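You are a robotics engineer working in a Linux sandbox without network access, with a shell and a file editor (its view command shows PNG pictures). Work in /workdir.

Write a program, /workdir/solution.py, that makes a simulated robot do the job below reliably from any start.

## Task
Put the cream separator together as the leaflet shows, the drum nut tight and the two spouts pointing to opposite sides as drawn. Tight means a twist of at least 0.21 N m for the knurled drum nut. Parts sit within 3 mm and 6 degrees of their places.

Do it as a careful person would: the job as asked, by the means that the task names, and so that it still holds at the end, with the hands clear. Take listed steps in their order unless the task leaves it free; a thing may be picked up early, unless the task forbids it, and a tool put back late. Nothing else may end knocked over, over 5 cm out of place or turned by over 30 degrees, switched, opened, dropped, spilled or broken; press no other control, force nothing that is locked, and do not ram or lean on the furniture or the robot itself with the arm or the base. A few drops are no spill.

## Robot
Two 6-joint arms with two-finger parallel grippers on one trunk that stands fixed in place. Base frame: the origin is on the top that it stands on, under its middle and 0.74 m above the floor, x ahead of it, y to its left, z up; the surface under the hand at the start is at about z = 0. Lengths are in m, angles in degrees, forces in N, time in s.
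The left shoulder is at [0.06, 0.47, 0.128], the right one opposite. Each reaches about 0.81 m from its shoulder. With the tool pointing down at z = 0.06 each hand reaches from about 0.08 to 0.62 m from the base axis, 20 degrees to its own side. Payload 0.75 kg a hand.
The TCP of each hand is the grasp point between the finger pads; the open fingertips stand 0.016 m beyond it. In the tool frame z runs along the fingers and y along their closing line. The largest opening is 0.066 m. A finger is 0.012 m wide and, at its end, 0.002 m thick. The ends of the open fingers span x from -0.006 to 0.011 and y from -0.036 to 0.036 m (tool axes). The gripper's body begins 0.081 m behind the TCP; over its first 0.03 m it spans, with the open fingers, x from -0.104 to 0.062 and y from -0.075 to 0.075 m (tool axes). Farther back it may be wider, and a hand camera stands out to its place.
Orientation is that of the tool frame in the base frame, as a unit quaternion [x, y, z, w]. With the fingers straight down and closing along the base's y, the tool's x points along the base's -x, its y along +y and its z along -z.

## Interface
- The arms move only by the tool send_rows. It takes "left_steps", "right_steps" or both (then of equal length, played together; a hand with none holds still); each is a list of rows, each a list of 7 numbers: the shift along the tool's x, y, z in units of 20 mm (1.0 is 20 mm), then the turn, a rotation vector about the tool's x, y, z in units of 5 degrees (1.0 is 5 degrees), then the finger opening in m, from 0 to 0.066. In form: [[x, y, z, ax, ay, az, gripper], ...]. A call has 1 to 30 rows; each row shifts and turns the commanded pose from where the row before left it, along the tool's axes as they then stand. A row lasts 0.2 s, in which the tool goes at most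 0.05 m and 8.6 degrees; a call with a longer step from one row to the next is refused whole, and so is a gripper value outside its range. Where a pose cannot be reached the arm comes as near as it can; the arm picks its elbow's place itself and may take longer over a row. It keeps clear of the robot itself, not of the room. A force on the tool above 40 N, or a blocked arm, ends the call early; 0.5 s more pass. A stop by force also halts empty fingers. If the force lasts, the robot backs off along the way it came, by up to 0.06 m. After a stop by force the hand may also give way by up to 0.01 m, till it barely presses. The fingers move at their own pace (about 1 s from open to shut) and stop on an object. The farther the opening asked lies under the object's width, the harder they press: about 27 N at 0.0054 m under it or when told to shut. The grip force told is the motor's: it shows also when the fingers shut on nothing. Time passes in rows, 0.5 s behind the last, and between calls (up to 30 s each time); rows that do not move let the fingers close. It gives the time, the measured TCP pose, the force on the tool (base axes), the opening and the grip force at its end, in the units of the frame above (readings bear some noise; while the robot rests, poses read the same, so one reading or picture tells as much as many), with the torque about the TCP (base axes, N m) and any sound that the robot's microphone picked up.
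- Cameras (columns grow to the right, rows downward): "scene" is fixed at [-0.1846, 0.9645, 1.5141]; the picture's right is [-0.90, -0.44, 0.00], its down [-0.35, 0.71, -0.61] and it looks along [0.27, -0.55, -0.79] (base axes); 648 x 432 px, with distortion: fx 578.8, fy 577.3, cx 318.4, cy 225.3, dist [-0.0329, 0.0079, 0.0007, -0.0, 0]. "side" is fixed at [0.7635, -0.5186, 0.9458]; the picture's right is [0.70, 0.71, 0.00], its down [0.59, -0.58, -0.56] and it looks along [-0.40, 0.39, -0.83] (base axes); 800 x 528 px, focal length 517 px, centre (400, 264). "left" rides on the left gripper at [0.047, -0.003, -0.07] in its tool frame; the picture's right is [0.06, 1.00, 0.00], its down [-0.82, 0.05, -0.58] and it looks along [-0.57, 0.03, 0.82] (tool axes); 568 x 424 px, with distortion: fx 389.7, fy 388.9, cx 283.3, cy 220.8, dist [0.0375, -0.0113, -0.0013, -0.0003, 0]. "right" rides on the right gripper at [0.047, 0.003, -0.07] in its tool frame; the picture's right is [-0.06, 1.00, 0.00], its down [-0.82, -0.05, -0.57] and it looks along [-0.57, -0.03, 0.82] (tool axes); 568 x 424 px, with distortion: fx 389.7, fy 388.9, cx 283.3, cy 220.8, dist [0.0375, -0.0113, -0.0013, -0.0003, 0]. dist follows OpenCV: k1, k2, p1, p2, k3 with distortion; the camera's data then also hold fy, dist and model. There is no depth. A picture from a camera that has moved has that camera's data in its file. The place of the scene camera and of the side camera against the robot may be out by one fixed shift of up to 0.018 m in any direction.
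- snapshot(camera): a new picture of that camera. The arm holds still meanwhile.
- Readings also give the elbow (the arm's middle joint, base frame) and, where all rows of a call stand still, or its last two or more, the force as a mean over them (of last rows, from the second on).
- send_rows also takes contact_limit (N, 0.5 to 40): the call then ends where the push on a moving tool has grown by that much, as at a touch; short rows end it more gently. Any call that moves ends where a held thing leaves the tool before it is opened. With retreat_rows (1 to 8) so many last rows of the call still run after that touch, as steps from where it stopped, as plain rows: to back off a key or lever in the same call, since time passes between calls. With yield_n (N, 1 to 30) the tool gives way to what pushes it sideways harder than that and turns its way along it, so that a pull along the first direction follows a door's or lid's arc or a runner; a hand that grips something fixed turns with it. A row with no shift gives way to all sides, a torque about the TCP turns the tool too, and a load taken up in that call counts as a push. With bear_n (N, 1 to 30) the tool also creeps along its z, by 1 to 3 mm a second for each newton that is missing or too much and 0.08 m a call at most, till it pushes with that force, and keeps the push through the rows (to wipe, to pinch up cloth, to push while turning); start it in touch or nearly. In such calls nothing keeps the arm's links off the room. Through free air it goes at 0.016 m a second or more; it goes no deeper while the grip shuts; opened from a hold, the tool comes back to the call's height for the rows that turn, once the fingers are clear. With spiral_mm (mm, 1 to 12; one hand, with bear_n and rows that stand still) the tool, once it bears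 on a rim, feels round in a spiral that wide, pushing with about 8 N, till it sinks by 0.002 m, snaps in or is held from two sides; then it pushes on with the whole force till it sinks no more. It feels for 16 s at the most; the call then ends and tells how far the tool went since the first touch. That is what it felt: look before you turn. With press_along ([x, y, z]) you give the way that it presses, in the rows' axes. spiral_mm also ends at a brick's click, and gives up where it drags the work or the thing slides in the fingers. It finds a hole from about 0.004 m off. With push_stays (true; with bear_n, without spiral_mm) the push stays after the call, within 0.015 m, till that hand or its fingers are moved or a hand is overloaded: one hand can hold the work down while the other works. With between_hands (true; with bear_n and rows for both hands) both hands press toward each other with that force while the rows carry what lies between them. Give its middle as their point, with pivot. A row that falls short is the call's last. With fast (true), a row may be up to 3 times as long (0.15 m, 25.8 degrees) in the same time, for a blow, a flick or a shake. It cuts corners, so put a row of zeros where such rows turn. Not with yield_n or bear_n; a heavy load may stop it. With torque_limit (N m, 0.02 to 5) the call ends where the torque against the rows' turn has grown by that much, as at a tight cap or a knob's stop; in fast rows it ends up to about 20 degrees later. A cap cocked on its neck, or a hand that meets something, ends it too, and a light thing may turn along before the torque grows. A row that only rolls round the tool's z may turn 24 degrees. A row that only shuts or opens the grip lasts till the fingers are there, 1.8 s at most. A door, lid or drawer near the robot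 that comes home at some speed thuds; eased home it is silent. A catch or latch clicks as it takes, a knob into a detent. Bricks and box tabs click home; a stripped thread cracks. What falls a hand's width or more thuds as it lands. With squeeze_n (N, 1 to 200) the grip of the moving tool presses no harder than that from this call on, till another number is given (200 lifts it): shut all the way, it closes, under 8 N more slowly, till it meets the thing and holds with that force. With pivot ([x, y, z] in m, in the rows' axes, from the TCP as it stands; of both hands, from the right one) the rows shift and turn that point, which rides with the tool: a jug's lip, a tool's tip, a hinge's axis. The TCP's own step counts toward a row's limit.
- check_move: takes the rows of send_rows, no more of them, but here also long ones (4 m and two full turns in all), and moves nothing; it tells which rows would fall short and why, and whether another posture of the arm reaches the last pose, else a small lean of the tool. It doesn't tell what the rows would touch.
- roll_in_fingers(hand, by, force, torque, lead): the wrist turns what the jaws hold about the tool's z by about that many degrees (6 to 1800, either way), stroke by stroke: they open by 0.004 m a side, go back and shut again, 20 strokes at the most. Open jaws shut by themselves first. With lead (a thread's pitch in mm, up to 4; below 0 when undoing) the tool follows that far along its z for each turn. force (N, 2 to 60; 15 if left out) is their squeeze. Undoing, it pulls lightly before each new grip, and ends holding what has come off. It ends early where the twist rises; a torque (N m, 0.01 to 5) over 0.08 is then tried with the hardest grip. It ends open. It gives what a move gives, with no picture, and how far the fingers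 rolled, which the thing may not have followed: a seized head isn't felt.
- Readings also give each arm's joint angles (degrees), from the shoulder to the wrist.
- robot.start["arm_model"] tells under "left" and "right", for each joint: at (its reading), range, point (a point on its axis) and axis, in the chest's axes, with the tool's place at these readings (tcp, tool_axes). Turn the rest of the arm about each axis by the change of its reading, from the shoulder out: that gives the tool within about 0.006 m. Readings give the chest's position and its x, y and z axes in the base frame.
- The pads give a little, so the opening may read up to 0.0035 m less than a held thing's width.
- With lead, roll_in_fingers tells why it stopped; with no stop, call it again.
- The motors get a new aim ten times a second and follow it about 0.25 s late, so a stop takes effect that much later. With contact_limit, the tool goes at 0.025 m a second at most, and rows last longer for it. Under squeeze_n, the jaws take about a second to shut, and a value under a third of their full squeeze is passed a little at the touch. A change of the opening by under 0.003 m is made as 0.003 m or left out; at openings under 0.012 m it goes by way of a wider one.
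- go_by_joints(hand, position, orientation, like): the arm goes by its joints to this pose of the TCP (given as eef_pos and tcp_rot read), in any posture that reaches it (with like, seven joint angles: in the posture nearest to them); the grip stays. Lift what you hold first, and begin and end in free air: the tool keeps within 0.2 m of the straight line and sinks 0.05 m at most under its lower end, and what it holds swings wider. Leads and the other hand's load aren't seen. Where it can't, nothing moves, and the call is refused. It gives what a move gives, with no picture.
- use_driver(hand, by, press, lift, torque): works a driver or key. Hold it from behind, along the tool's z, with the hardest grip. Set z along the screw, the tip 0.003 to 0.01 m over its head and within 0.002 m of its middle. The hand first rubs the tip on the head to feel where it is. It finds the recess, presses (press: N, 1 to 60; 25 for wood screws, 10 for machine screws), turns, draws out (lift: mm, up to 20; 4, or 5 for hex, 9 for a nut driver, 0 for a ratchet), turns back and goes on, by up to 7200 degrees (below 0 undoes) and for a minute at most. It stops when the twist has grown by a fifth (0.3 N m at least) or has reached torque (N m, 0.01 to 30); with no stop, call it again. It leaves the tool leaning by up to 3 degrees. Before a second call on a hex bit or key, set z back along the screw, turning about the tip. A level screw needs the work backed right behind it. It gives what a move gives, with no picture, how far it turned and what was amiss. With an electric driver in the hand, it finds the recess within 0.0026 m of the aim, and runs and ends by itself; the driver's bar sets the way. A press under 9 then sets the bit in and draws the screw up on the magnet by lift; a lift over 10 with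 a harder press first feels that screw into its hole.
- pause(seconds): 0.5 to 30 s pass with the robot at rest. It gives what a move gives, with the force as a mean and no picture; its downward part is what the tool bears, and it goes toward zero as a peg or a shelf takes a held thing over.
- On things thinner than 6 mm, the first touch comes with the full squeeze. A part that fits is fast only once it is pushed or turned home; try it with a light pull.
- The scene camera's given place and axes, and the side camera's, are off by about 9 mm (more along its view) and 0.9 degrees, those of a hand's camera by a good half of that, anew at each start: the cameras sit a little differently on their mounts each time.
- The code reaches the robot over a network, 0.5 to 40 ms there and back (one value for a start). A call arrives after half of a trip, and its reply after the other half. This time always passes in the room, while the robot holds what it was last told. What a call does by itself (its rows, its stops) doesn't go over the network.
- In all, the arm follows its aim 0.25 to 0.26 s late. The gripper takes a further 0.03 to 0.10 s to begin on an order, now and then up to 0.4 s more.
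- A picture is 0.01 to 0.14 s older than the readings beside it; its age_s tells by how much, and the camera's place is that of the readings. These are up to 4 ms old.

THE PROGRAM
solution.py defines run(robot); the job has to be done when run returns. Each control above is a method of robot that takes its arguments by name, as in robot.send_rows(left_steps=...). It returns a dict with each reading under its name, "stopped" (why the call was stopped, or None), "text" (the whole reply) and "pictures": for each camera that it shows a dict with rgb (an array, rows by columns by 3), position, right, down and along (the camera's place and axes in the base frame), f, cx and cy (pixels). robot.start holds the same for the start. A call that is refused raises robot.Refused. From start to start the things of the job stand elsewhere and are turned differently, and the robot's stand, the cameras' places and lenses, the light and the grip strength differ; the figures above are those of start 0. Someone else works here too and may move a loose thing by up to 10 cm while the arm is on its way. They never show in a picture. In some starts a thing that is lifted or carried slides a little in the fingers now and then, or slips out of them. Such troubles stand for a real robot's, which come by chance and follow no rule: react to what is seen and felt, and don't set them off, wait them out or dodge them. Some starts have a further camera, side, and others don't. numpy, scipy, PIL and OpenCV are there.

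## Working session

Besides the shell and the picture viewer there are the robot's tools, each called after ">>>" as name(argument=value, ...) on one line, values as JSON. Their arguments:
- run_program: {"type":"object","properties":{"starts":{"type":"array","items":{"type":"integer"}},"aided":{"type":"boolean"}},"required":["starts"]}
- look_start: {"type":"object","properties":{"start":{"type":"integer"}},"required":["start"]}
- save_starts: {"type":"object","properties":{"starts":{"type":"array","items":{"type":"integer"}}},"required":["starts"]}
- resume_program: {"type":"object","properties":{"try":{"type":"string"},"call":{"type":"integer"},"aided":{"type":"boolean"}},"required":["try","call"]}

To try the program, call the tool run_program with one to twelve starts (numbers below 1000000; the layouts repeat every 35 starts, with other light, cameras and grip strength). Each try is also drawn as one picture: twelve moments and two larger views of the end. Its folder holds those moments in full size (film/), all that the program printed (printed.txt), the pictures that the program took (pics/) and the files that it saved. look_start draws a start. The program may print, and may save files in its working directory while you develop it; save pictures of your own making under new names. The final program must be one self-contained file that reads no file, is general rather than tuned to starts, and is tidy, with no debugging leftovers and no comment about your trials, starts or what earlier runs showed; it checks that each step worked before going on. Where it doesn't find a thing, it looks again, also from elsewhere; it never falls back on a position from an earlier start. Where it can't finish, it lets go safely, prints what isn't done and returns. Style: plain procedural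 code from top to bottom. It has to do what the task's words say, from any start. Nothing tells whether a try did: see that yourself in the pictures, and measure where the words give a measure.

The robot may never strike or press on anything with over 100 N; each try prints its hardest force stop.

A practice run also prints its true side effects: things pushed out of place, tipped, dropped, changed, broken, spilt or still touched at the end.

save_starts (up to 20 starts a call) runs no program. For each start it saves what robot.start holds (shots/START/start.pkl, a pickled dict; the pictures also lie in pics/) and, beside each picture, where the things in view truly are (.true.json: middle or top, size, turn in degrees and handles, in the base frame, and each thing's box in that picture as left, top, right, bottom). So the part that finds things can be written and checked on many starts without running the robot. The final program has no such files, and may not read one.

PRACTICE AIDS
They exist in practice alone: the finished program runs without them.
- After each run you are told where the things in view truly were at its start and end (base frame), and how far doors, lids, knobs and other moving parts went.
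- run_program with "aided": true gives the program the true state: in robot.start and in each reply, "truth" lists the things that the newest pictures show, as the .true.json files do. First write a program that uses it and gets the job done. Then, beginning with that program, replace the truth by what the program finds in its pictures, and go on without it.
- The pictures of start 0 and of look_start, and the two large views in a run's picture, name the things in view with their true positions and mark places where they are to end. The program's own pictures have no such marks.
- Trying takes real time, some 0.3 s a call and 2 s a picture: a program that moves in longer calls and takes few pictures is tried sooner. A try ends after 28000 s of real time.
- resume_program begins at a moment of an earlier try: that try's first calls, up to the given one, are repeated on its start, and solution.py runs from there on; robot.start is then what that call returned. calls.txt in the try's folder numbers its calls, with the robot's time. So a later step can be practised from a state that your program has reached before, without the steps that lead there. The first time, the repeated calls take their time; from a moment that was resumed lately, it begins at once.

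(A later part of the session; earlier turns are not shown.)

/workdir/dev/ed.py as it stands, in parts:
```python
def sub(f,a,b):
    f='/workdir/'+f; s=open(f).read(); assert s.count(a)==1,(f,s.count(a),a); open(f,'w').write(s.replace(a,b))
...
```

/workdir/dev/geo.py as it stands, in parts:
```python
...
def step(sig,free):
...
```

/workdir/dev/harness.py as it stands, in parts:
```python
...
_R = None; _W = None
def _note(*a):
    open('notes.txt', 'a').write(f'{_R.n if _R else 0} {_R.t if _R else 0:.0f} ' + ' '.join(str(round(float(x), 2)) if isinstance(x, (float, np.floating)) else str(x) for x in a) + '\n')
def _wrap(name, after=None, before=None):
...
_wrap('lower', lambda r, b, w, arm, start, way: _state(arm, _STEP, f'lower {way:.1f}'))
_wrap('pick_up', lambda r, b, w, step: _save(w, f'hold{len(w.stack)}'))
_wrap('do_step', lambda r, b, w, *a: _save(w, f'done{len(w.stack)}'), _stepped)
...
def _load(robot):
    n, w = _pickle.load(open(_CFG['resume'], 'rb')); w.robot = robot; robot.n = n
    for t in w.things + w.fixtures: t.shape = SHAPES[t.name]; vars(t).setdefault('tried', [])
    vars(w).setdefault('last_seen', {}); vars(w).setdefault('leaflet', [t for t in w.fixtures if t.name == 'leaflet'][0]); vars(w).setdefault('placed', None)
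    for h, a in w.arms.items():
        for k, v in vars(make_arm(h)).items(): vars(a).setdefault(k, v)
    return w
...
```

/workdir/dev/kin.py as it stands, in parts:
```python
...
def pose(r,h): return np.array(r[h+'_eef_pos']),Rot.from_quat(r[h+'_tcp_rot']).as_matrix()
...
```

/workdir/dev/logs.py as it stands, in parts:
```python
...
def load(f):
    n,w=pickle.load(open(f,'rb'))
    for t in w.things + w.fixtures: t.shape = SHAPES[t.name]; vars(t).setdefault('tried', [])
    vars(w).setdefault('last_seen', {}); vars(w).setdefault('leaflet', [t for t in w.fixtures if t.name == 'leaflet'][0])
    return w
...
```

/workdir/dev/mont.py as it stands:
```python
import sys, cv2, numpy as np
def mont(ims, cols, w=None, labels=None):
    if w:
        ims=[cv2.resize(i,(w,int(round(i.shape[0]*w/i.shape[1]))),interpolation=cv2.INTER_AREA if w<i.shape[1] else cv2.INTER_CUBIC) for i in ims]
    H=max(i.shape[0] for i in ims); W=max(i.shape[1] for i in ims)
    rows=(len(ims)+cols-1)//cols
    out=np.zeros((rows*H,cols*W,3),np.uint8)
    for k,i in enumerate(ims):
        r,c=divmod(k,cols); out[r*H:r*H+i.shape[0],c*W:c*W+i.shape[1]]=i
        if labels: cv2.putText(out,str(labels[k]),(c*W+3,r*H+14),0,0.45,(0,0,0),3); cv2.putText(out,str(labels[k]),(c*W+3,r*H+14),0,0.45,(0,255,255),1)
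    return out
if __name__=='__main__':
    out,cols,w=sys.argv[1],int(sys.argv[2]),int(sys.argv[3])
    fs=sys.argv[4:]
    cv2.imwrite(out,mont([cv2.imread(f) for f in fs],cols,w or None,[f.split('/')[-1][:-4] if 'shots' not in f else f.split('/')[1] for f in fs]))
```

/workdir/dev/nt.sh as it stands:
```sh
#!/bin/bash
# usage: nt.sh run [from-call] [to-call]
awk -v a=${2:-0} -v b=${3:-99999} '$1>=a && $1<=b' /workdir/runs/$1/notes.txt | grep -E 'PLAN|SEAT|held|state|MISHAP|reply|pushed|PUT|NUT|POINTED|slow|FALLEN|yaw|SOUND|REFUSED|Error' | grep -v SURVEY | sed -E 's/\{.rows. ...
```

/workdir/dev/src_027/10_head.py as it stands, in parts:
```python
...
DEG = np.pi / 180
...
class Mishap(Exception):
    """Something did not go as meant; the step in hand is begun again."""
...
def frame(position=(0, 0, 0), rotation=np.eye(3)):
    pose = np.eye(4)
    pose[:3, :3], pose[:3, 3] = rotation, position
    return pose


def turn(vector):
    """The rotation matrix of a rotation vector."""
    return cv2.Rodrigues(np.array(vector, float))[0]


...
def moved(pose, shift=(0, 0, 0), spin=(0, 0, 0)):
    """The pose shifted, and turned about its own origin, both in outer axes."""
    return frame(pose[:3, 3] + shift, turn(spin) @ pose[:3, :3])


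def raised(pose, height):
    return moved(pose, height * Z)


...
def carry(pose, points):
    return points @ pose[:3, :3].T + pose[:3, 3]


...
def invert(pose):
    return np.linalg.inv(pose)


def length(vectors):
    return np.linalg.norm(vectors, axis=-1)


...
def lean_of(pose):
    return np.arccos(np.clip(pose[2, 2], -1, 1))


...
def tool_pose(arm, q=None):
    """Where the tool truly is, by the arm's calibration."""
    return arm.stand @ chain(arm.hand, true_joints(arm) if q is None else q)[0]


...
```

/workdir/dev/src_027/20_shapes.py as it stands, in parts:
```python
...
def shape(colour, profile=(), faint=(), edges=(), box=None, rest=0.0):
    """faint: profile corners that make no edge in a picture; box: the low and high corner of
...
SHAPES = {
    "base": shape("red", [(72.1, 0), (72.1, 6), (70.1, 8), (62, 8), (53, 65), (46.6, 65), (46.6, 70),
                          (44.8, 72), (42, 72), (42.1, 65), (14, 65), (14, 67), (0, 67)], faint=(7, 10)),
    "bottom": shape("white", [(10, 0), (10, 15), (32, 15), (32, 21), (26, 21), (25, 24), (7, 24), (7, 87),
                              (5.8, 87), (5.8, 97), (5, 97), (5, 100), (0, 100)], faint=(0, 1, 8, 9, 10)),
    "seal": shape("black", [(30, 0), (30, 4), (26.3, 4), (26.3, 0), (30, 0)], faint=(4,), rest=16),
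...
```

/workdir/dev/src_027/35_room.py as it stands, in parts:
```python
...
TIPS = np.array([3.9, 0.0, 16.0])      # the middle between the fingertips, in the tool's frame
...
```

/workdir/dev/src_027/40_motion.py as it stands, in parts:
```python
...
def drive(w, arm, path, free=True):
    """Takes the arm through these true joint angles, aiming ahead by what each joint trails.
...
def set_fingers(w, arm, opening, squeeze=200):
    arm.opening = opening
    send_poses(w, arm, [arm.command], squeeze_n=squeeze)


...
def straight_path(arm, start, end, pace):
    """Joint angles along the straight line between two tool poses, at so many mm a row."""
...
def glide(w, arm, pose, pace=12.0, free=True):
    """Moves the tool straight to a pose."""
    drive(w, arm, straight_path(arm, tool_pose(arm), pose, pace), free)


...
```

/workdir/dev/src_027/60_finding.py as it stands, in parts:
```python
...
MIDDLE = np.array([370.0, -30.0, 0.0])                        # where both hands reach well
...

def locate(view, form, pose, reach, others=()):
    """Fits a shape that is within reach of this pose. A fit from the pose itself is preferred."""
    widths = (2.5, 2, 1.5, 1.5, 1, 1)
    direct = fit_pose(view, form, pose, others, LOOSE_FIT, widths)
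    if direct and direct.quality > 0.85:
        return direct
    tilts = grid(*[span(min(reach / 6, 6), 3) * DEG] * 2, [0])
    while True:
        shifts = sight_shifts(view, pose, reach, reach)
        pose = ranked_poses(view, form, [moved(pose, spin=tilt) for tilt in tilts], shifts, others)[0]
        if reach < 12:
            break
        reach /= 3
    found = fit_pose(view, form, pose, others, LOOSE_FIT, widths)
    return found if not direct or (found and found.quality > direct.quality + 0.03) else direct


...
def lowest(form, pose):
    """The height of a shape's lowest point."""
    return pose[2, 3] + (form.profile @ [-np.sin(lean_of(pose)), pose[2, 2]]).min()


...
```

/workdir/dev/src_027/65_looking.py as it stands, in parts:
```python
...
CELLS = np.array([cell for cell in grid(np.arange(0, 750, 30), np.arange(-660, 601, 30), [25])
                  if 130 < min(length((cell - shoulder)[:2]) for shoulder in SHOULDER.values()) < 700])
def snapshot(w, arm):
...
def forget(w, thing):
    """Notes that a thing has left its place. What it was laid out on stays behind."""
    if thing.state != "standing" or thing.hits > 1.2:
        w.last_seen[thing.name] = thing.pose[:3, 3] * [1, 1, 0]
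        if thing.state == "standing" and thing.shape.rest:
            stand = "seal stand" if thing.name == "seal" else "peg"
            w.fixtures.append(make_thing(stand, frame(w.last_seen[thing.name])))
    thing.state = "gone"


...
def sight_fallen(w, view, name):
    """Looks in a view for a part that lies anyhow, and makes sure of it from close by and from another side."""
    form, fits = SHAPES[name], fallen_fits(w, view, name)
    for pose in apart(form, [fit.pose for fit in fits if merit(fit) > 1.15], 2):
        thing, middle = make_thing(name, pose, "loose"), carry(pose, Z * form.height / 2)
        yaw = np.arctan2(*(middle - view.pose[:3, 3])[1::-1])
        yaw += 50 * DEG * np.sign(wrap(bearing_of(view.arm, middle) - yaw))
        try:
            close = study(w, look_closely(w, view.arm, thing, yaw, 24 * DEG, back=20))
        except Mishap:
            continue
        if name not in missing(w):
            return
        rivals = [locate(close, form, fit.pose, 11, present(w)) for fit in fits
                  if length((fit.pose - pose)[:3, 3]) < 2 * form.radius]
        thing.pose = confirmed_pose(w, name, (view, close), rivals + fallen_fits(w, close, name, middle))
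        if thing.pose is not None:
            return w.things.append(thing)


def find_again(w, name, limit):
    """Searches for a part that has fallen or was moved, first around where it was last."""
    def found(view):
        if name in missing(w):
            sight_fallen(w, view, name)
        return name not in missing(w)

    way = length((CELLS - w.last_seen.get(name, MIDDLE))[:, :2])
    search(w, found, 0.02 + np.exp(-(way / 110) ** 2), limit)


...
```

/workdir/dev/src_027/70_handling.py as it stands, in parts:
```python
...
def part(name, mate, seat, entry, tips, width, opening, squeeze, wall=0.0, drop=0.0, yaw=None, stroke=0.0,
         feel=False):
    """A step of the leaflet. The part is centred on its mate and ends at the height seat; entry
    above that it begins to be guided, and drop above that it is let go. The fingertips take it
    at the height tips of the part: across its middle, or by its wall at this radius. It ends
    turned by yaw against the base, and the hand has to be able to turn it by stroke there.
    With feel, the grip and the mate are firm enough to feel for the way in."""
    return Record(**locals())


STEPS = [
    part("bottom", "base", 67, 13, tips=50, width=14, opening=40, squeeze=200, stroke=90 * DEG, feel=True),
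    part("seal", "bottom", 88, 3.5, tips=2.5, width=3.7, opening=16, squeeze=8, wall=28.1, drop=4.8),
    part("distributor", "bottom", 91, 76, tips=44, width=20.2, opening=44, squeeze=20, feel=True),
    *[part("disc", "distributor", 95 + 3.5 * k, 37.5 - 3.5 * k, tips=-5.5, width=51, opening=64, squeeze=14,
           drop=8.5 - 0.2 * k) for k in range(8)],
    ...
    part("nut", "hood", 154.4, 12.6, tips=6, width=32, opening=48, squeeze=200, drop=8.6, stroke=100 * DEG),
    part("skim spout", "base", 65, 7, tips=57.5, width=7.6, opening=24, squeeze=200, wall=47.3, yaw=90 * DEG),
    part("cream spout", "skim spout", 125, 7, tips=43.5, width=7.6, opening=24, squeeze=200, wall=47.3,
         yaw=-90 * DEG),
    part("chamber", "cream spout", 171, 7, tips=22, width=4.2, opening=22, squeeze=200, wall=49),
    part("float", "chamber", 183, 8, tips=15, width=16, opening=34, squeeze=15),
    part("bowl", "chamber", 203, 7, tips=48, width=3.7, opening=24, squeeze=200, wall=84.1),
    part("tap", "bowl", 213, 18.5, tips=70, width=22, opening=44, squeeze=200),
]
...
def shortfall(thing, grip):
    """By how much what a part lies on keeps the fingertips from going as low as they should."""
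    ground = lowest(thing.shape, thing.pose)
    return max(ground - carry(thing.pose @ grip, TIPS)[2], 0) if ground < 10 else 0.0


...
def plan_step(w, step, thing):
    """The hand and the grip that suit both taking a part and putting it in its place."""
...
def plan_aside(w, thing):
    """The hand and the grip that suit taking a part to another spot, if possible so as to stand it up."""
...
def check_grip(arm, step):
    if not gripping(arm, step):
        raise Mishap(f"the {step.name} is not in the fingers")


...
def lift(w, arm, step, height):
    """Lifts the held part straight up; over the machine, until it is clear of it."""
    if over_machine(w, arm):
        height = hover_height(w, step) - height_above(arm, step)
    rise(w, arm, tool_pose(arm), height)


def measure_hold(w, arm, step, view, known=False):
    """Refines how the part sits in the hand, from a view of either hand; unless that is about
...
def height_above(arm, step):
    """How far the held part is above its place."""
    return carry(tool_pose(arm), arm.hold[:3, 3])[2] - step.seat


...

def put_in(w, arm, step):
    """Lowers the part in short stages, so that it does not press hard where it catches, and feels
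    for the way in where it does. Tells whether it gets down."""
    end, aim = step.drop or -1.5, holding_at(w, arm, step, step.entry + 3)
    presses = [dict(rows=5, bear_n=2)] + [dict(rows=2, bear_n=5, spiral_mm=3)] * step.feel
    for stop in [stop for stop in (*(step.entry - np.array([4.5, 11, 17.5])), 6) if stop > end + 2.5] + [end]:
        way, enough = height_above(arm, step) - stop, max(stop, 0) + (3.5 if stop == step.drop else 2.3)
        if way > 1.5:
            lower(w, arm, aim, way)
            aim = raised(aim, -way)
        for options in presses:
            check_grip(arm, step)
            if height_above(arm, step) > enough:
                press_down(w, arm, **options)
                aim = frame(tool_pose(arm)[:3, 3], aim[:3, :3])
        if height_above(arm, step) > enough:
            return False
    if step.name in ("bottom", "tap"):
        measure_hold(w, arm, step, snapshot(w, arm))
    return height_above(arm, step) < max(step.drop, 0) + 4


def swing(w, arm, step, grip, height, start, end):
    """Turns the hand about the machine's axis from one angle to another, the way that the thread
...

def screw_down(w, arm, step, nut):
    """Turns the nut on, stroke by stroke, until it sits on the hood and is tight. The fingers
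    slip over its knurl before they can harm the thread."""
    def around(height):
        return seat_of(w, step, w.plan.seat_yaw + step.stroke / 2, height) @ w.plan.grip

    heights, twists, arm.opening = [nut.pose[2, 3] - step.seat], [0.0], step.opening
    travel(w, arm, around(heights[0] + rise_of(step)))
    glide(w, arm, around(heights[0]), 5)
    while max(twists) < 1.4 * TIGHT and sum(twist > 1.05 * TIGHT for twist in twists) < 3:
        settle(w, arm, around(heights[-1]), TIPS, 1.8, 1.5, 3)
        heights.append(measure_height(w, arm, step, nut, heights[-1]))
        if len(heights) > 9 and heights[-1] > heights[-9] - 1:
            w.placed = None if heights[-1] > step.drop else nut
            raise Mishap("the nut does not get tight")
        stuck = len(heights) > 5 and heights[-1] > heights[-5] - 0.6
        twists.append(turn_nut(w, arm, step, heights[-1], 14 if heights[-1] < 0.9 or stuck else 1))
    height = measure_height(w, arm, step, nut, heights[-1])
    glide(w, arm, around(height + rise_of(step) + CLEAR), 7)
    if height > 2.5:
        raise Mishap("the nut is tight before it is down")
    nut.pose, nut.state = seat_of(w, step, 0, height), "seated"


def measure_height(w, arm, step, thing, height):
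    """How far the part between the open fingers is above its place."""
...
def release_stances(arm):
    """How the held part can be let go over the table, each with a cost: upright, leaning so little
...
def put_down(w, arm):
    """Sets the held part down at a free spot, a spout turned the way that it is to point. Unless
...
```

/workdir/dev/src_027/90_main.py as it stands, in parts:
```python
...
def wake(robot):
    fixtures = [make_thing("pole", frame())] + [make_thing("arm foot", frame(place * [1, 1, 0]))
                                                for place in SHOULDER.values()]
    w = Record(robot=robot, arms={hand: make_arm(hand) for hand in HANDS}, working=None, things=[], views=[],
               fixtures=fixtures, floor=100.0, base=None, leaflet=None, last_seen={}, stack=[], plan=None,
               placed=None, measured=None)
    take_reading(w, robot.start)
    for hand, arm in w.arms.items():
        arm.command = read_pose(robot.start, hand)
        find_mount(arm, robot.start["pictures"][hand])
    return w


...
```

```bash
cd /workdir; cat > /tmp/e.py <<'EOF'
import sys; sys.path.insert(0,'dev')
from ed import *
f='src/70_handling.py'
sub(f,'''         feel=False):
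    """A step of the leaflet. The part is centred on its mate and ends at the height seat; entry
    above that it begins to be guided, and drop above that it is let go. The fingertips take it
    at the height tips of the part: across its middle, or by its wall at this radius. It ends
    turned by yaw against the base, and the hand has to be able to turn it by stroke there.
    With feel, the grip and the mate are firm enough to feel for the way in."""''','''         feel=False, play=False):
    """A step of the leaflet. The part is centred on its mate and ends at the height seat; entry
    above that it begins to be guided, and drop above that it is let go. The fingertips take it
    at the height tips of the part: across its middle, or by its wall at this radius. It ends
    turned by yaw against the base, and the hand has to be able to turn it by stroke there.
    With feel, the grip and the mate are firm enough to feel for the way in. With play, it can
    shift on its seat."""''')
sub(f,'''    part("skim spout", "base", 65, 7, tips=57.5, width=7.6, opening=24, squeeze=200, wall=47.3, yaw=90 * DEG),
    part("cream spout", "skim spout", 125, 7, tips=43.5, width=7.6, opening=24, squeeze=200, wall=47.3,
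         yaw=-90 * DEG),
    part("chamber", "cream spout", 171, 7, tips=22, width=4.2, opening=22, squeeze=200, wall=49),
    part("float", "chamber", 183, 8, tips=15, width=16, opening=34, squeeze=15),
    part("bowl", "chamber", 203, 7, tips=48, width=3.7, opening=24, squeeze=200, wall=84.1),
    part("tap", "bowl", 213, 18.5, tips=70, width=22, opening=44, squeeze=200),''','''    part("skim spout", "base", 65, 7, tips=57.5, width=7.6, opening=24, squeeze=200, wall=47.3, yaw=90 * DEG,
         play=True),
    part("cream spout", "skim spout", 125, 7, tips=43.5, width=7.6, opening=24, squeeze=200, wall=47.3,
         yaw=-90 * DEG, play=True),
    part("chamber", "cream spout", 171, 7, tips=22, width=4.2, opening=22, squeeze=200, wall=49, play=True),
    part("float", "chamber", 183, 8, tips=15, width=16, opening=34, squeeze=15, play=True),
    part("bowl", "chamber", 203, 7, tips=48, width=3.7, opening=24, squeeze=200, wall=84.1, play=True),
    part("tap", "bowl", 213, 18.5, tips=70, width=22, opening=44, squeeze=200, play=True),''')
sub(f,'''    if step.name in ("bottom", "tap"):
        measure_hold(w, arm, step, snapshot(w, arm))
    return height_above(arm, step) < max(step.drop, 0) + 4
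''','''    if step.name in ("bottom", "tap"):
        measure_hold(w, arm, step, snapshot(w, arm))
    if step.play and height_above(arm, step) < 4:
        centre_on_axis(w, arm, step, aim)
    return height_above(arm, step) < step.drop + 4
''')
sub(f,'''def put_in(w, arm, step):''','''def centre_on_axis(w, arm, step, aim):
    """Eases the held part off its seat and down again until it is on the machine's axis, so that
    the play of the parts does not add up."""
    for _ in range(3):
        miss = (w.base.pose - tool_pose(arm) @ arm.hold)[:3, 3] * [1, 1, 0]
        if length(miss) < 0.8:
            return
        aim = moved(aim, miss - Z * (1 + carry(aim, arm.hold[:3, 3])[2] - step.seat))
        above = raised(aim, 4.5)
        drive(w, arm, straight_path(arm, tool_pose(arm), above, 3.5) + straight_path(arm, above, aim, 3.5), False)
        check_grip(arm, step)


def put_in(w, arm, step):''')
sub(f,'''        heights.append(measure_height(w, arm, step, nut, heights[-1]))
''','''        heights.append(measure_height(w, arm, step, nut, heights[-1]))
        if heights[-1] < min(heights[-2] - 4, 2):
            glide(w, arm, around(heights[-1]), 5)
            take_off(w, arm, step, nut)
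            raise Mishap("the nut is upside down")
''')
sub(f,'''def screw_down(w, arm, step, nut):''','''def take_off(w, arm, step, nut):
    """Takes the nut between the fingers back to the table. It has slid over the thread, as it does
    only when it is upside down."""
    set_fingers(w, arm, 0, step.squeeze)
    arm.held, arm.hold, nut.state, w.placed, w.plan.aside = nut, invert(w.plan.grip), "held", None, True
    lift(w, arm, step, 28)
    put_down(w, arm)
    nut.pose = nut.pose @ frame(Z * nut.shape.height, turn(np.pi * X))


def screw_down(w, arm, step, nut):''')
EOF
python /tmp/e.py; ls runs/027_start98/ck | tail -20; cat dev/build.sh; cat dev/t36.py | head -40; cat src/50_model.py | head -150
```

```text
0266_entry9.pkl
0274_done10.pkl
0282_hold10.pkl
0289_entry10.pkl
0294_done11.pkl
0301_hold11.pkl
0308_entry11.pkl
0314_done12.pkl
0326_hold12.pkl
0332_entry12.pkl
0339_done13.pkl
0347_mishap.pkl
0361_hold13.pkl
0362_mishap.pkl
0376_hold13.pkl
0380_entry13.pkl
0539_mishap.pkl
0696_mishap.pkl
0853_mishap.pkl
0882_end.pkl
#!/bin/bash
# usage: dev/build.sh "dict(stop='done1', resume='...')" [extra.py]
cd /workdir; (cat src/[1-8]*.py; sed -z 's/for step in STEPS:\n            persist(w, do_step/for step in STEPS[len(w.stack):]:\n            persist(w, do_step/; s/for step in STEPS:\n            if step.yaw/for step in STEPS[:]:\n            if step.yaw/' src/90_main.py; echo; echo "_CFG = ${1:-dict()}"; cat $2 dev/harness.py) > solution.py; python -m py_compile solution.py
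"""plans for all steps from each survey"""
import sys; sys.path.insert(0,'/workdir/dev')
from logs import *
from multiprocessing import Pool
def one(f):
    w=load(f); out=[]
    for step in STEPS:
        P=sorted([t for t in present(w) if t.name==step.name and t.state=='standing'],key=lambda t:t.pose[0,3])
        if not P: out.append(f'{step.name}:missing'); t=None
        for t in P:
            p=plan_step(w,step,t)
            if p: break
        if P and not p:
            a=plan_aside(w,P[0]); t=P[0]; out.append(f'{step.name}:NONE{t.pose[:2,3].round()}/{a and round(a.cost)}')
        elif P and p.cost>14: out.append(f'{step.name}:{p.cost:.0f}')
        if t: forget(w,t)
        t=make_thing(step.name,seat_of(w,step,step.yaw or 0),'seated'); w.things.append(t); w.stack.append(t)
    return f.split('/')[3],out
if __name__=='__main__':
    F=[f for p in sys.argv[1:] for f in sorted(glob.glob(f'/workdir/runs/{p}/ck/*survey.pkl'))]
    for r,o in Pool(2).imap(one,F): print(r,*o,flush=True)


# ---------------------------------------------------------------------------------------------
# Calibrating the arms on what their cameras see

ERROR_SIZES = np.r_[[3 * DEG] * 6, [4.0] * 3, [0.4 * DEG] * 2, [0.3] * 3, [0.2 * DEG] * 3]
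PLAY = np.array([0.06, 0.06, 0.08, 0.1, 0.1, 0.1]) * DEG      # what a joint differs from view to view


def find_mount(arm, picture):
    """Measures where the hand's camera sits, from the open fingers in its picture."""
    view = make_view(picture)
    if arm.told_mount is None:
        arm.told_mount = invert(chain(arm.hand, arm.read)[0]) @ view.told
    view.pose = arm.told_mount
    fingers = shape("black", edges=mirrored(polyline(*finger_corners(arm.width))))
    poses = ranked_poses(view, fingers, [frame(shift) for shift in grid(*[span(16, 8)] * 3)],
                         grid(*[span(4.2, 0.6)] * 3))
    fits = [fit_pose(view, fingers, pose, (), spread(5.0, 0.4 * DEG), (3, 3, 2, 2, 1.5, 1, 1, 1))
            for pose in poses[:30]]
    fit = max(filter(None, fits), key=lambda fit: fit.quality)
    if fit.quality > arm.mount_quality:
        arm.seen_mount = arm.mount = invert(fit.pose) @ arm.told_mount
        arm.mount_quality = fit.quality
        arm.blank = Record(focal=view.focal, centre=view.centre, lens=view.lens, size=view.size,
                           covered=finger_cover(view, arm))


def finger_cover(view, arm):
    """The pixels that the hand's own fingers cover."""
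    bare = Record(**{**vars(view), "pose": arm.mount})
    corners = finger_corners(arm.width)
    flare = corners[0] + [[0, 60, -40], [3, 60, -14], [3, 6.3, -14]]
    root = corners[-1] + np.array([[-9, 2.5, -24], [0, 60, -24]])
    cover = np.zeros(view.rgb.shape[:2], np.uint8)
    for side in (1, -1):
        pixels = project(bare, np.vstack([flare, corners, root]) * [1, side, 1])
        cv2.fillPoly(cover, [pixels.round().astype(np.int32)], 1)
    return cv2.dilate(cover, cv2.getStructuringElement(cv2.MORPH_ELLIPSE, (9, 9)))


def hand_view(arm, picture):
    view = make_view(picture)
    view.arm, view.q = arm, unchain(arm.hand, view.told @ invert(arm.told_mount))
    view.play, view.sightings = np.zeros(6), []
    view.pose, view.covered = camera_pose(view)[0], finger_cover(view, arm)
    return view


def camera_pose(view):
    """Where the camera was by the calibration, and its twist for each of the arm's errors."""
    arm = view.arm
    tool, axes, points = chain(arm.hand, view.q + arm.errors[:6] + view.play)
    tool = arm.stand @ tool
    camera = tool @ arm.mount
    turns = np.vstack([axes @ arm.stand[:3, :3].T, X, Y, tool[:3, :3].T])
    pivots = np.vstack([carry(arm.stand, points), [SHOULDER[arm.hand]] * 2, [camera[:3, 3]] * 3])
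    twists = np.zeros((17, 6))
    twists[np.r_[:6, 9:11, 14:17]] = np.c_[np.cross(pivots, turns), turns]
    twists[6:9, :3], twists[11:14, :3] = np.eye(3), tool[:3, :3].T
    return camera, twists


def loosened(weight, ray, across, along):
    """The weight of a measured pose with some more doubt across its ray and, as a share, along it."""
    doubts = spread(across, 0.25 * DEG)
    doubts[:3, :3] += np.outer(ray, ray) * along ** 2
    return np.linalg.solve(np.eye(6) + weight @ doubts, weight)


def make_sighting(view, thing, fit):
    """A fit as a measurement in the camera's axes, no surer than shapes are known."""
    ray = fit.pose[:3, 3] - view.pose[:3, 3]
    weight = loosened(fit.information, ray, 0.1 + 0.0004 * length(ray), 0.004)
    axes = np.kron(np.eye(2), view.pose[:3, :3])
    return Record(thing=thing, pose=invert(view.pose) @ fit.unbiased, weight=axes.T @ weight @ axes, trust=1.0)


def add_sighting(view, thing, fit):
    view.sightings.append(make_sighting(view, thing, fit))


def calibrate(w, rounds=2):
    """Adjusts the arms' errors and the places of the things that were seen standing."""
    views = [view for view in w.views if view.sightings]
    things = list({id(s.thing): s.thing for view in views for s in view.sightings}.values())
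    column = {id(thing): 34 + 2 * index for index, thing in enumerate(things)}
    size = 34 + 2 * len(things)
    prior = np.r_[ERROR_SIZES, ERROR_SIZES, [300.0] * (size - 34)] ** -2
    for _ in range(rounds):
        matrix, pull, plays = np.diag(prior), np.zeros(size), []
        pull[:34] = -prior[:34] * np.r_[w.arms["left"].errors, w.arms["right"].errors]
        for view in views:
            view.pose, twists = camera_pose(view)
            axes = np.kron(np.eye(2), view.pose[:3, :3])
            used = np.r_[17 * HANDS.index(view.arm.hand) + np.arange(17),
                         [column[id(s.thing)] + k for s in view.sightings for k in (0, 1)]]
            block, force = np.zeros((len(used),) * 2), np.zeros(len(used))
            for index, sighting in enumerate(view.sightings):
                pose = view.pose @ sighting.pose
                gap = np.r_[sighting.thing.pose[:3, 3] - pose[:3, 3], pose[1, 2], -pose[0, 2], 0]
                rows = np.zeros((len(used), 6))
                rows[:17] = twists
                rows[:17, :3] += np.cross(twists[:, 3:], pose[:3, 3])
                rows[17 + 2 * index:19 + 2 * index, :2] = -np.eye(2)
                weight = axes @ sighting.weight @ axes.T
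                if view.adjusted:
                    sighting.trust = 1 / (1 + gap @ weight @ gap / 16)
                weighted = rows @ weight * sighting.trust
                block, force = block + weighted @ rows.T, force + weighted @ gap
            play = np.linalg.solve(block[:6, :6] + np.diag(PLAY ** -2),
                                   np.c_[force[:6] - view.play / PLAY ** 2, block[:6]])
            matrix[np.ix_(used, used)] += block - block[:, :6] @ play[:, 1:]
            pull[used] += force - block[:, :6] @ play[:, 0]
            plays.append((used, play))
        spreads = np.linalg.inv(matrix)
        step = spreads @ pull
        for view, (used, play) in zip(views, plays):
            view.play, view.adjusted = view.play + play[:, 0] - play[:, 1:] @ step[used], True
        for thing in things:
            thing.pose[:2, 3] += step[column[id(thing)]:][:2]
        for index, arm in enumerate(w.arms.values()):
            own = slice(17 * index, 17 * index + 17)
            errors = arm.errors = arm.errors + step[own]
            shoulder = frame(SHOULDER[arm.hand])
            arm.stand = moved(shoulder, errors[6:9], np.r_[errors[9:11], 0]) @ invert(shoulder)
            arm.mount = moved(arm.seen_mount, errors[11:14], errors[14:17])
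    w.spreads, w.columns = spreads, column
    for view in w.views:
        view.pose = camera_pose(view)[0]
        view.arm.offsets = view.arm.errors[:6] + view.play


def doubt(w, view, thing):
    """How far a thing may be from where a view should show it, by what the calibration knows."""
    twists = camera_pose(view)[1]
    rows = np.zeros((len(w.spreads), 3))
    rows[17 * HANDS.index(view.arm.hand):][:17] = twists[:, :3] + np.cross(twists[:, 3:], thing.pose[:3, 3])
    if id(thing) in w.columns:
        rows[w.columns[id(thing)]:][:2, :2] = -np.eye(2)
    return 2 + 2.5 * np.sqrt(np.linalg.eigvalsh(rows.T @ w.spreads @ rows).max())
```

```bash
cd /workdir; cat > dev/t41.py <<'EOF'
import sys; sys.path.insert(0,'/workdir/dev')
from logs import *
w=load('/workdir/runs/027_start98/ck/0380_entry13.pkl')
arm=w.working; nut=arm.held; step=STEPS[13]; arm.held=None
for xy in ((280,-219),(300,60),(250,-100),(480,-200)):
    nut.state='loose'; nut.tried=[]; nut.pose=frame([*xy,0])@frame(Z*14,turn(np.pi*X))
    t=time.time(); print(xy,'direct',plan_step(w,step,nut)); p=plan_aside(w,nut)
    if not p: print(' none'); continue
    tool=nut.pose@p.grip
    print(' ',p.arm.hand,'tilt',round(p.tilt/DEG),'cost',round(p.cost,1),'hand lean',round(180-lean_of(tool)/DEG),'tips',carry(tool,TIPS).round(1),'short',shortfall(nut,p.grip),round(time.time()-t,1))
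    a=p.arm; a.held=nut; a.hold=invert(raised(tool,shortfall(nut,p.grip)))@nut.pose; a.width=31
    print('  ',[(round(c),round(lean_of(s)/DEG),round(lowest(nut.shape,s))) for c,s in release_stances(a)]); a.held=None
EOF
head -30 dev/logs.py; python dev/t41.py
```

```text
import sys; sys.path.insert(0,'/workdir'); sys.path.insert(0,'/workdir/dev')
import glob,pickle
exec(''.join(open(f).read() for f in sorted(glob.glob('/workdir/src/*.py'))))
np.set_printoptions(precision=2,suppress=True,linewidth=220)
def trace(f):
    L=pickle.load(open(f+'/log.pkl','rb')); cmd={}; out=[]
    for l in L:
        a=l['args']
        if l['r'] is None: continue
        if l['name']=='go_by_joints':
            h=a['hand']; cmd[h]=frame(np.array(a['position'])*1000,Rotation.from_quat(a['orientation']).as_matrix()); out.append(dict(n=l['n'],h=h,aims=[unchain(h,cmd[h])],q=read_joints(l['r'],h),r=l['r'],args=a))
        if l['name']=='send_rows':
            for h in HANDS:
                if h+'_steps' in a:
                    aims=[]
                    for r in a[h+'_steps']:
                        cmd[h]=cmd.get(h,read_pose(L[0]['r'],h))@frame(np.array(r[:3])*20,turn(np.array(r[3:6])*5*DEG)); aims.append(unchain(h,cmd[h]))
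                    out.append(dict(n=l['n'],h=h,aims=aims,q=read_joints(l['r'],h),r=l['r'],args=a))
    return out
import json,os,time
from mont import mont
def picture(f):
    j=json.load(open(f[:-4]+'.json')); j['rgb']=cv2.imread(f)[:,:,::-1].copy(); return j
def draw(view,fits=(),scale=1,mask=True):
    im=cv2.resize(view.rgb[:,:,::-1],None,fx=scale,fy=scale,interpolation=cv2.INTER_CUBIC)
    if mask:
        cs,_=cv2.findContours(view.covered,cv2.RETR_LIST,cv2.CHAIN_APPROX_NONE); cv2.polylines(im,[(c*scale).astype(np.int32) for c in cs],True,(255,0,255))
    for f in fits:
        px,label=f[0],f[1]; col=f[2] if len(f)>2 else (0,255,0)
        for p in px:
(280, -219) direct None
  right tilt 147 cost 86.7 hand lean 33 tips [ 279.7 -220.6   -2.1] short 2.112688123699831 2.1
   [(199, 88, 1), (202, 92, 0), (205, 96, 0), (206, 84, 8), (209, 100, 0), (212, 104, 0), (215, 108, 0), (218, 112, 0), (221, 116, 0), (224, 80, 14)]
(300, 60) direct None
  left tilt 147 cost 87.3 hand lean 33 tips [298.4  60.3  -2.1] short 2.112688123699831 2.0
   [(199, 88, 1), (202, 92, 0), (205, 96, 0), (206, 84, 8), (209, 100, 0), (212, 104, 0), (215, 108, 0), (218, 112, 0), (221, 116, 0), (224, 80, 14)]
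(250, -100) direct None
 none
(480, -200) direct None
  right tilt 168 cost 101.8 hand lean 12 tips [ 479.7 -199.5   -2.9] short 2.8798118040359295 1.9
   [(217, 108, 3), (218, 112, 0), (221, 116, 0), (224, 120, 0), (227, 124, 0), (229, 104, 10), (231, 128, 0), (234, 132, 0), (237, 136, 0), (240, 140, 0)]
```

```bash
cd /workdir; cat > /tmp/e.py <<'EOF'
import sys; sys.path.insert(0,'dev')
from ed import *
f='src/65_looking.py'
sub(f,'''        w.last_seen[thing.name] = thing.pose[:3, 3] * [1, 1, 0]
''','''        w.last_seen[thing.name] = thing.pose
''')
sub(f,'''frame(w.last_seen[thing.name])))''','''frame(thing.pose[:3, 3] * [1, 1, 0])))''')
sub(f,'''    way = length((CELLS - w.last_seen.get(name, MIDDLE))[:, :2])''','''    way = length((CELLS - w.last_seen[name][:3, 3])[:, :2])''')
sub(f,'''    """Looks in a view for a part that lies anyhow, and makes sure of it from close by and from another side."""''','''    """Looks in a view for a part that lies anyhow, and makes sure of it from close by and from another
    side. The nut's ends look alike, so it is taken to point as it did last."""''')
sub(f,'''        if thing.pose is not None:
            return w.things.append(thing)''','''        if thing.pose is not None:
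            if name == "nut" and thing.pose[:3, 2] @ w.last_seen[name][:3, 2] < -0.5:
                thing.pose = end_for_end(thing)
            return w.things.append(thing)''')
f='src/60_finding.py'
sub(f,'''def locate(view, form''','''def end_for_end(thing):
    """The pose of a thing that is turned over where it is."""
    return thing.pose @ frame(Z * thing.shape.height, turn(np.pi * X))


def locate(view, form''')
sub('src/70_handling.py','''    nut.pose = nut.pose @ frame(Z * nut.shape.height, turn(np.pi * X))''','''    nut.pose = end_for_end(nut)''')
sub('src/90_main.py','''               fixtures=fixtures, floor=100.0, base=None, leaflet=None, last_seen={}, stack=[], plan=None,
               placed=None, measured=None)''','''               fixtures=fixtures, floor=100.0, base=None, leaflet=None, last_seen=dict.fromkeys(SHAPES, frame(MIDDLE)),
               stack=[], plan=None, placed=None, measured=None)''')
sub('dev/harness.py','''    vars(w).setdefault('last_seen', {}); ''','''    w.last_seen = {**dict.fromkeys(SHAPES, frame(MIDDLE)), **{k: v if v.ndim == 2 else frame(v) for k, v in w.last_seen.items()}}; ''')
sub('dev/harness.py','''_wrap('pick_up',''','''_wrap('centre_on_axis', lambda r, b, w, arm, step, aim: _note('  CENTRED', step.name, _R.n - b[0], 'from', b[1], 'to', _off(w, arm, step), 'F', _R.last[arm.hand + '_force']), lambda w, arm, step, aim: (_R.n, _off(w, arm, step)))
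def _off(w, arm, step): return (tool_pose(arm) @ arm.hold - w.base.pose)[:3, 3] - Z * step.seat
_wrap('pick_up',''')
EOF
python /tmp/e.py; grep -n last_seen src/*.py dev/logs.py; cp -r src dev/src_028; dev/build.sh "dict(limit=3000, resume='/workdir/runs/027_start98/ck/0380_entry13.pkl')"; sed -n 378,382p runs/027_start98/calls.txt | cut -c1-150
```

```text
src/65_looking.py:38:        w.last_seen[thing.name] = thing.pose
src/65_looking.py:199:            if name == "nut" and thing.pose[:3, 2] @ w.last_seen[name][:3, 2] < -0.5:
src/65_looking.py:211:    way = length((CELLS - w.last_seen[name][:3, 3])[:, :2])
src/90_main.py:10:               fixtures=fixtures, floor=100.0, base=None, leaflet=None, last_seen=dict.fromkeys(SHAPES, frame(MIDDLE)),
dev/logs.py:38:    vars(w).setdefault('last_seen', {}); vars(w).setdefault('leaflet', [t for t in w.fixtures if t.name == 'leaflet'][0])
378 653.0 s snapshot
379 655.4 s send_rows
380 657.3 s send_rows
381 658.6 s send_rows
382 660.9 s send_rows
```

>>> resume_program(try="027_start98", call=380)

```text
start 98: the program ran to its end; ended at 792 s after 69 calls; force stops 0; side effects: wj drum nut is still touched; picture: runs/028_start98/film.png
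truly, at the start (base frame, m): drum bottom middle [0.147, 0.014, 0.05], turned 148.0 degrees; drum seal middle [0.243, -0.128, 0.018], turned -61.0 degrees; milk distributor middle [0.503, -0.034, 0.027], turned -38.0 degrees; cone disc middle [0.433, 0.358, 0.028], turned -86.0 degrees; cone disc middle [0.439, 0.279, 0.028], turned -86.0 degrees; cone disc middle [0.445, 0.199, 0.028], turned -86.0 degrees; cone disc middle [0.513, 0.364, 0.028], turned -86.0 degrees; cone disc middle [0.519, 0.284, 0.028], turned -86.0 degrees; cone disc middle [0.524, 0.204, 0.028], turned -86.0 degrees; cone disc middle [0.593, 0.37, 0.028], turned -86.0 degrees; cone disc middle [0.599, 0.29, 0.028], turned -86.0 degrees; brass top disc middle [0.604, 0.21, 0.032], turned -86.0 degrees; drum hood middle [0.238, 0.117, 0.031], turned -149.0 degrees; skim milk spout middle [0.29, -0.344, 0.034], turned -3.0 degrees; cream spout middle [0.449, -0.258, 0.027], turned -94.0 degrees; float chamber middle [0.287, -0.526, 0.019], turned 149.0 degrees
truly, at the end (base frame, m): drum bottom middle [0.41, -0.07, 0.117], turned 85.0 degrees; drum seal middle [0.41, -0.071, 0.09], turned -53.0 degrees; cone disc middle [0.41, -0.07, 0.103], turned -90.0 degrees; cone disc middle [0.409, -0.07, 0.106], turned -149.0 degrees; cone disc middle [0.41, -0.069, 0.109], turned -149.0 degrees; cone disc middle [0.41, -0.07, 0.113], turned -75.0 degrees; cone disc middle [0.409, -0.069, 0.116], turned -146.0 degrees; cone disc middle [0.409, -0.07, 0.12], turned -147.0 degrees; cone disc middle [0.409, -0.07, 0.123], turned -77.0 degrees; cone disc middle [0.409, -0.07, 0.127], turned -133.0 degrees; brass top disc middle [0.409, -0.07, 0.134], turned -113.0 degrees; drum hood middle [0.409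, -0.07, 0.123], turned 180.0 degrees; skim milk spout middle [0.29, -0.344, 0.034], turned -3.0 degrees; cream spout middle [0.449, -0.258, 0.027], turned -94.0 degrees; float chamber middle [0.287, -0.526, 0.019], turned 149.0 degrees; milk float middle [0.305, -0.032, 0.012], turned 0.0 degrees
calls 449 t 791.6 cpu 15 steps 13
```

```bash
cd /workdir; W=220 dev/nt.sh 028_start98 | head -90; cat runs/028_start98/printed.txt; tail -5 runs/028_start98/notes.txt | cut -c1-200
```

```text
382 659 held right q 0.6 share 0.7 change [0.1 0.0 -0.2] [0.0 -0.1 -0.0] fit-hold [-0.1 -0.1 0.2] lean [-0.0 0.0] w 30.4
384 663 held left q 0.5 share 1.0 change [0. 0.0 0.0] [-0.4 0.1 0.0] fit-hold [-1.4 2.0 0.6] lean [0.3 -0.1] w 30.4
390 676 state lower 7.7 [-0.1 0.0 7.1] yaw 3.6 lean [0.0 0.1] F [8.6, 10.0, 1.8]
401 696 held right q 0.7 share 0.8 change [1.9 -0.3 1.8] [-0.5 0.5 0.0] fit-hold [0.0 -0. -0.0] lean [0.6 0.5] w 31.1
403 700 state press [331.6 62.9 9.0]
405 703 PUT DOWN nut loose [330. 60. 0.] lean 0
405 703 MISHAP the nut is upside down
407 706 PLAN nut loose [330. 60. 14.] lean 180 None
407 706 PLAN nut loose [330. 60. 14.] lean 180 ('left', 'ASIDE', 'tilt', 147, 'place', 0, 'cost', 87.5)
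421 739 held left q 0.9 share 0.8 change [-0.8 -0.5 0.0] [0.2 1.2 0.1] fit-hold [0.1 0.0 0.] lean [49.7 28.1] w 31.1
424 744 PUT DOWN nut gone [330. 60. 16.] lean 92
426 749 FALLEN? nut 426 0
428 751 PLAN nut standing [313. 53. 0.] lean 0 ('right', '', 'tilt', 14, 'place', 49, 'cost', 2.8)
438 770 held right q 0.8 share 0.7 change [-0.7 -0.1 -1.3] [-0.1 -0.2 0.0] fit-hold [-0.1 -0.1 0.3] lean [0.1 -0.1] w 30.4
441 775 state lower 7.1 [0.1 -0. 10.2] yaw -11.0 lean [-0.0 -0.0] F [7.8, 9.4, 2.8]
calls 449 t 791.6 cpu 15 steps 13
447 786   view 447 right play [ 0.   -0.   -0.02 -0.   -0.02 -0.  ] float:0.87 hood:0.96[-0.  -0.1  0.3] missed []
447 786   height 9.62 -> 10.61 [  0.08  -0.41 165.01] lean [-0.47  0.25]
448 788   fingers (0, 200) width 30.7 force 33.3
449 792   swing 50 -50 None twist -0.01 F [-6.2, -9.9, 0.1] M [0.25, -0.08, 0.07] w 30.4 lag [-0.05  0.13 -0.05] [-0.13 -0.4  -0.58]
449 792 CHECKPOINT end cpu 15 21:56:30 MB 148
```

```bash
cd /workdir; grep CHECKPOINT runs/028_start98/notes.txt; ls -la --time-style=full-iso runs/028_start98/vw | head -30; for r in runs/027_*; do echo $r $(grep CHECKPOINT $r/notes.txt | sed -n '1p;$p' | awk '{print $1, $2, $7}'); done; for r in runs/02[0-5]_*; do echo $r $(grep CHECKPOINT $r/notes.txt | sed -n '1p;$p' | awk '{print $1, $2, $7}'); done
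```

```text
389 675 CHECKPOINT entry13 cpu 3 21:43:04 MB 129
405 703 CHECKPOINT mishap cpu 4 21:46:29 MB 137
419 732 CHECKPOINT hold13 cpu 8 21:48:04 MB 140
436 767 CHECKPOINT hold13 cpu 14 21:50:11 MB 147
440 774 CHECKPOINT entry13 cpu 14 21:50:40 MB 147
449 792 CHECKPOINT end cpu 15 21:56:30 MB 148
total 4200
drwxr-xr-x 2 agent agent   4096 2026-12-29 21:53:52.903500764 +0000 .
drwxr-xr-x 7 agent agent   4096 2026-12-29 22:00:34.083515427 +0000 ..
-rw-r--r-- 1 agent agent 362363 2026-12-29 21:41:58.891474668 +0000 0382.png
-rw-r--r-- 1 agent agent 375018 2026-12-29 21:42:17.495475348 +0000 0384.png
-rw-r--r-- 1 agent agent 342820 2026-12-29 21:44:30.387480205 +0000 0396.png
-rw-r--r-- 1 agent agent 328952 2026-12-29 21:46:00.455483497 +0000 0401.png
-rw-r--r-- 1 agent agent 281382 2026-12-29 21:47:19.887486400 +0000 0411.png
-rw-r--r-- 1 agent agent 272518 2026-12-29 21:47:27.731486687 +0000 0413.png
-rw-r--r-- 1 agent agent 327472 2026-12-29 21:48:34.391489123 +0000 0421.png
-rw-r--r-- 1 agent agent 287750 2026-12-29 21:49:09.123490392 +0000 0426.png
-rw-r--r-- 1 agent agent 320119 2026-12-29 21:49:18.835490747 +0000 0428.png
-rw-r--r-- 1 agent agent 333595 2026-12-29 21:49:45.939491738 +0000 0431.png
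-rw-r--r-- 1 agent agent 327329 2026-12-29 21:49:52.211491967 +0000 0433.png
-rw-r--r-- 1 agent agent 362809 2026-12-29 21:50:25.935493200 +0000 0438.png
-rw-r--r-- 1 agent agent 345351 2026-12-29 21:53:52.907500765 +0000 0447.png
runs/027_start101 53 94 16:24:48 697 1268 19:01:07
runs/027_start104 42 85 16:23:42 698 1278 19:02:06
runs/027_start107 70 115 16:26:57 776 1437 19:33:03
runs/027_start115 36 70 16:22:41 658 1164 18:38:28
runs/027_start84 61 105 16:24:48 738 1323 18:53:17
runs/027_start85 40 82 16:24:58 718 1300 18:45:54
runs/027_start86 53 90 16:25:39 657 1210 19:04:55
runs/027_start87 46 84 16:25:05 724 1322 18:53:43
runs/027_start89 72 134 16:27:06 800 1481 19:02:38
runs/027_start94 50 94 16:24:50 674 1202 18:38:29
runs/027_start96 35 68 16:23:22 641 1149 18:39:05
runs/027_start98 38 73 16:22:50 882 1338 20:54:04
runs/020_start11 50 96 22:31:05 266 541 22:52:10
runs/020_start12 32 57 22:29:11 32 57 22:29:11
runs/020_start14 73 124 22:32:54 130 240 22:37:48
runs/020_start15 42 81 22:31:07 248 517 22:51:18
runs/020_start17 73 121 22:32:01 333 639 22:58:23
runs/020_start19 75 128 22:32:57 206 369 22:42:51
runs/020_start20 60 99 22:31:27 194 345 22:41:55
runs/020_start21 64 115 22:31:26 181 325 22:40:36
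runs/020_start22 39 74 22:29:49 182 331 22:39:59
runs/020_start23 45 82 22:30:17 75 132 22:32:06
runs/020_start24 47 88 22:31:28 143 266 22:38:46
runs/020_start26 43 84 22:30:41 153 275 22:38:08
runs/021_start17 337 620 03:11:37 337 620 03:11:37
runs/022_start27 40 79 04:03:42 476 860 07:13:05
runs/022_start28 70 110 04:04:35 108 182 04:08:20
runs/022_start29 40 80 04:03:52 625 1153 06:50:12
runs/022_start31 70 119 04:05:46 578 1054 06:59:23
runs/022_start32 44 86 04:04:14 620 1147 07:11:32
runs/022_start33 35 73 04:02:09 693 1289 06:46:00
runs/022_start34 39 79 04:03:19 610 1122 07:10:45
runs/022_start36 27 43 04:00:37 27 43 04:00:37
runs/022_start37 47 90 04:03:38 637 1165 07:13:28
runs/022_start38 37 71 04:02:11 271 609 04:50:19
runs/022_start39 42 82 04:03:20 636 1156 06:50:14
runs/022_start40 50 88 04:03:00 667 1224 06:53:27
runs/023_start43 36 75 07:46:36 69 176 07:53:17
runs/023_start44 42 87 07:47:12 284 733 08:25:43
runs/023_start45 40 80 07:45:09 188 433 08:07:35
runs/023_start46 70 119 07:47:14 529 925 08:36:26
runs/023_start47 44 83 07:46:17 256 657 08:21:33
runs/023_start48 36 73 07:44:42 311 655 08:19:35
runs/023_start49 42 83 07:46:11 176 424 08:09:15
runs/023_start50 44 91 07:46:32 75 153 07:50:27
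runs/023_start51 49 90 07:46:36 132 326 08:02:13
runs/023_start52 56 105 07:48:30 310 692 08:23:51
runs/023_start63 42 83 07:47:04 304 698 08:23:42
runs/023_start71 70 130 07:48:05 324 755 08:26:03
runs/024_start53 38 81 09:56:12 527 1012 11:18:48
runs/024_start54 72 133 09:59:36 416 1357 11:30:06
runs/024_start55 48 93 09:56:10 512 960 11:03:34
runs/024_start56 35 75 09:56:27 506 978 11:29:49
runs/024_start57 42 86 09:55:37 484 903 11:03:40
runs/024_start58 38 84 09:56:28 582 1137 11:23:14
runs/024_start59 42 92 09:57:50 319 724 10:47:37
runs/024_start60 72 125 09:58:37 534 1012 11:07:48
runs/024_start61 49 104 09:59:02 421 1398 11:32:10
runs/024_start62 62 113 09:59:22 581 1142 11:31:13
runs/024_start64 56 104 09:57:52 494 933 11:05:20
runs/024_start65 50 97 09:56:24 487 932 11:08:28
runs/025_start72 72 138 12:26:38 483 1334 13:59:29
runs/025_start73 52 95 12:23:27 697 1295 14:48:01
runs/025_start74 33 70 12:23:33 652 1204 15:05:57
runs/025_start75 46 85 12:23:35 665 1217 15:02:19
runs/025_start76 38 72 12:22:45 652 1186 15:37:45
runs/025_start77 44 81 12:22:43 639 1151 14:38:11
runs/025_start78 38 77 12:23:51 659 1194 14:51:49
runs/025_start79 38 77 12:22:54 649 1196 14:53:19
runs/025_start80 72 129 12:26:06 598 1117 14:55:25
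runs/025_start81 39 77 12:22:29 657 1167 14:54:39
runs/025_start82 46 86 12:23:35 659 1183 14:48:34
runs/025_start83 70 112 12:24:16 819 1552 15:41:50
```

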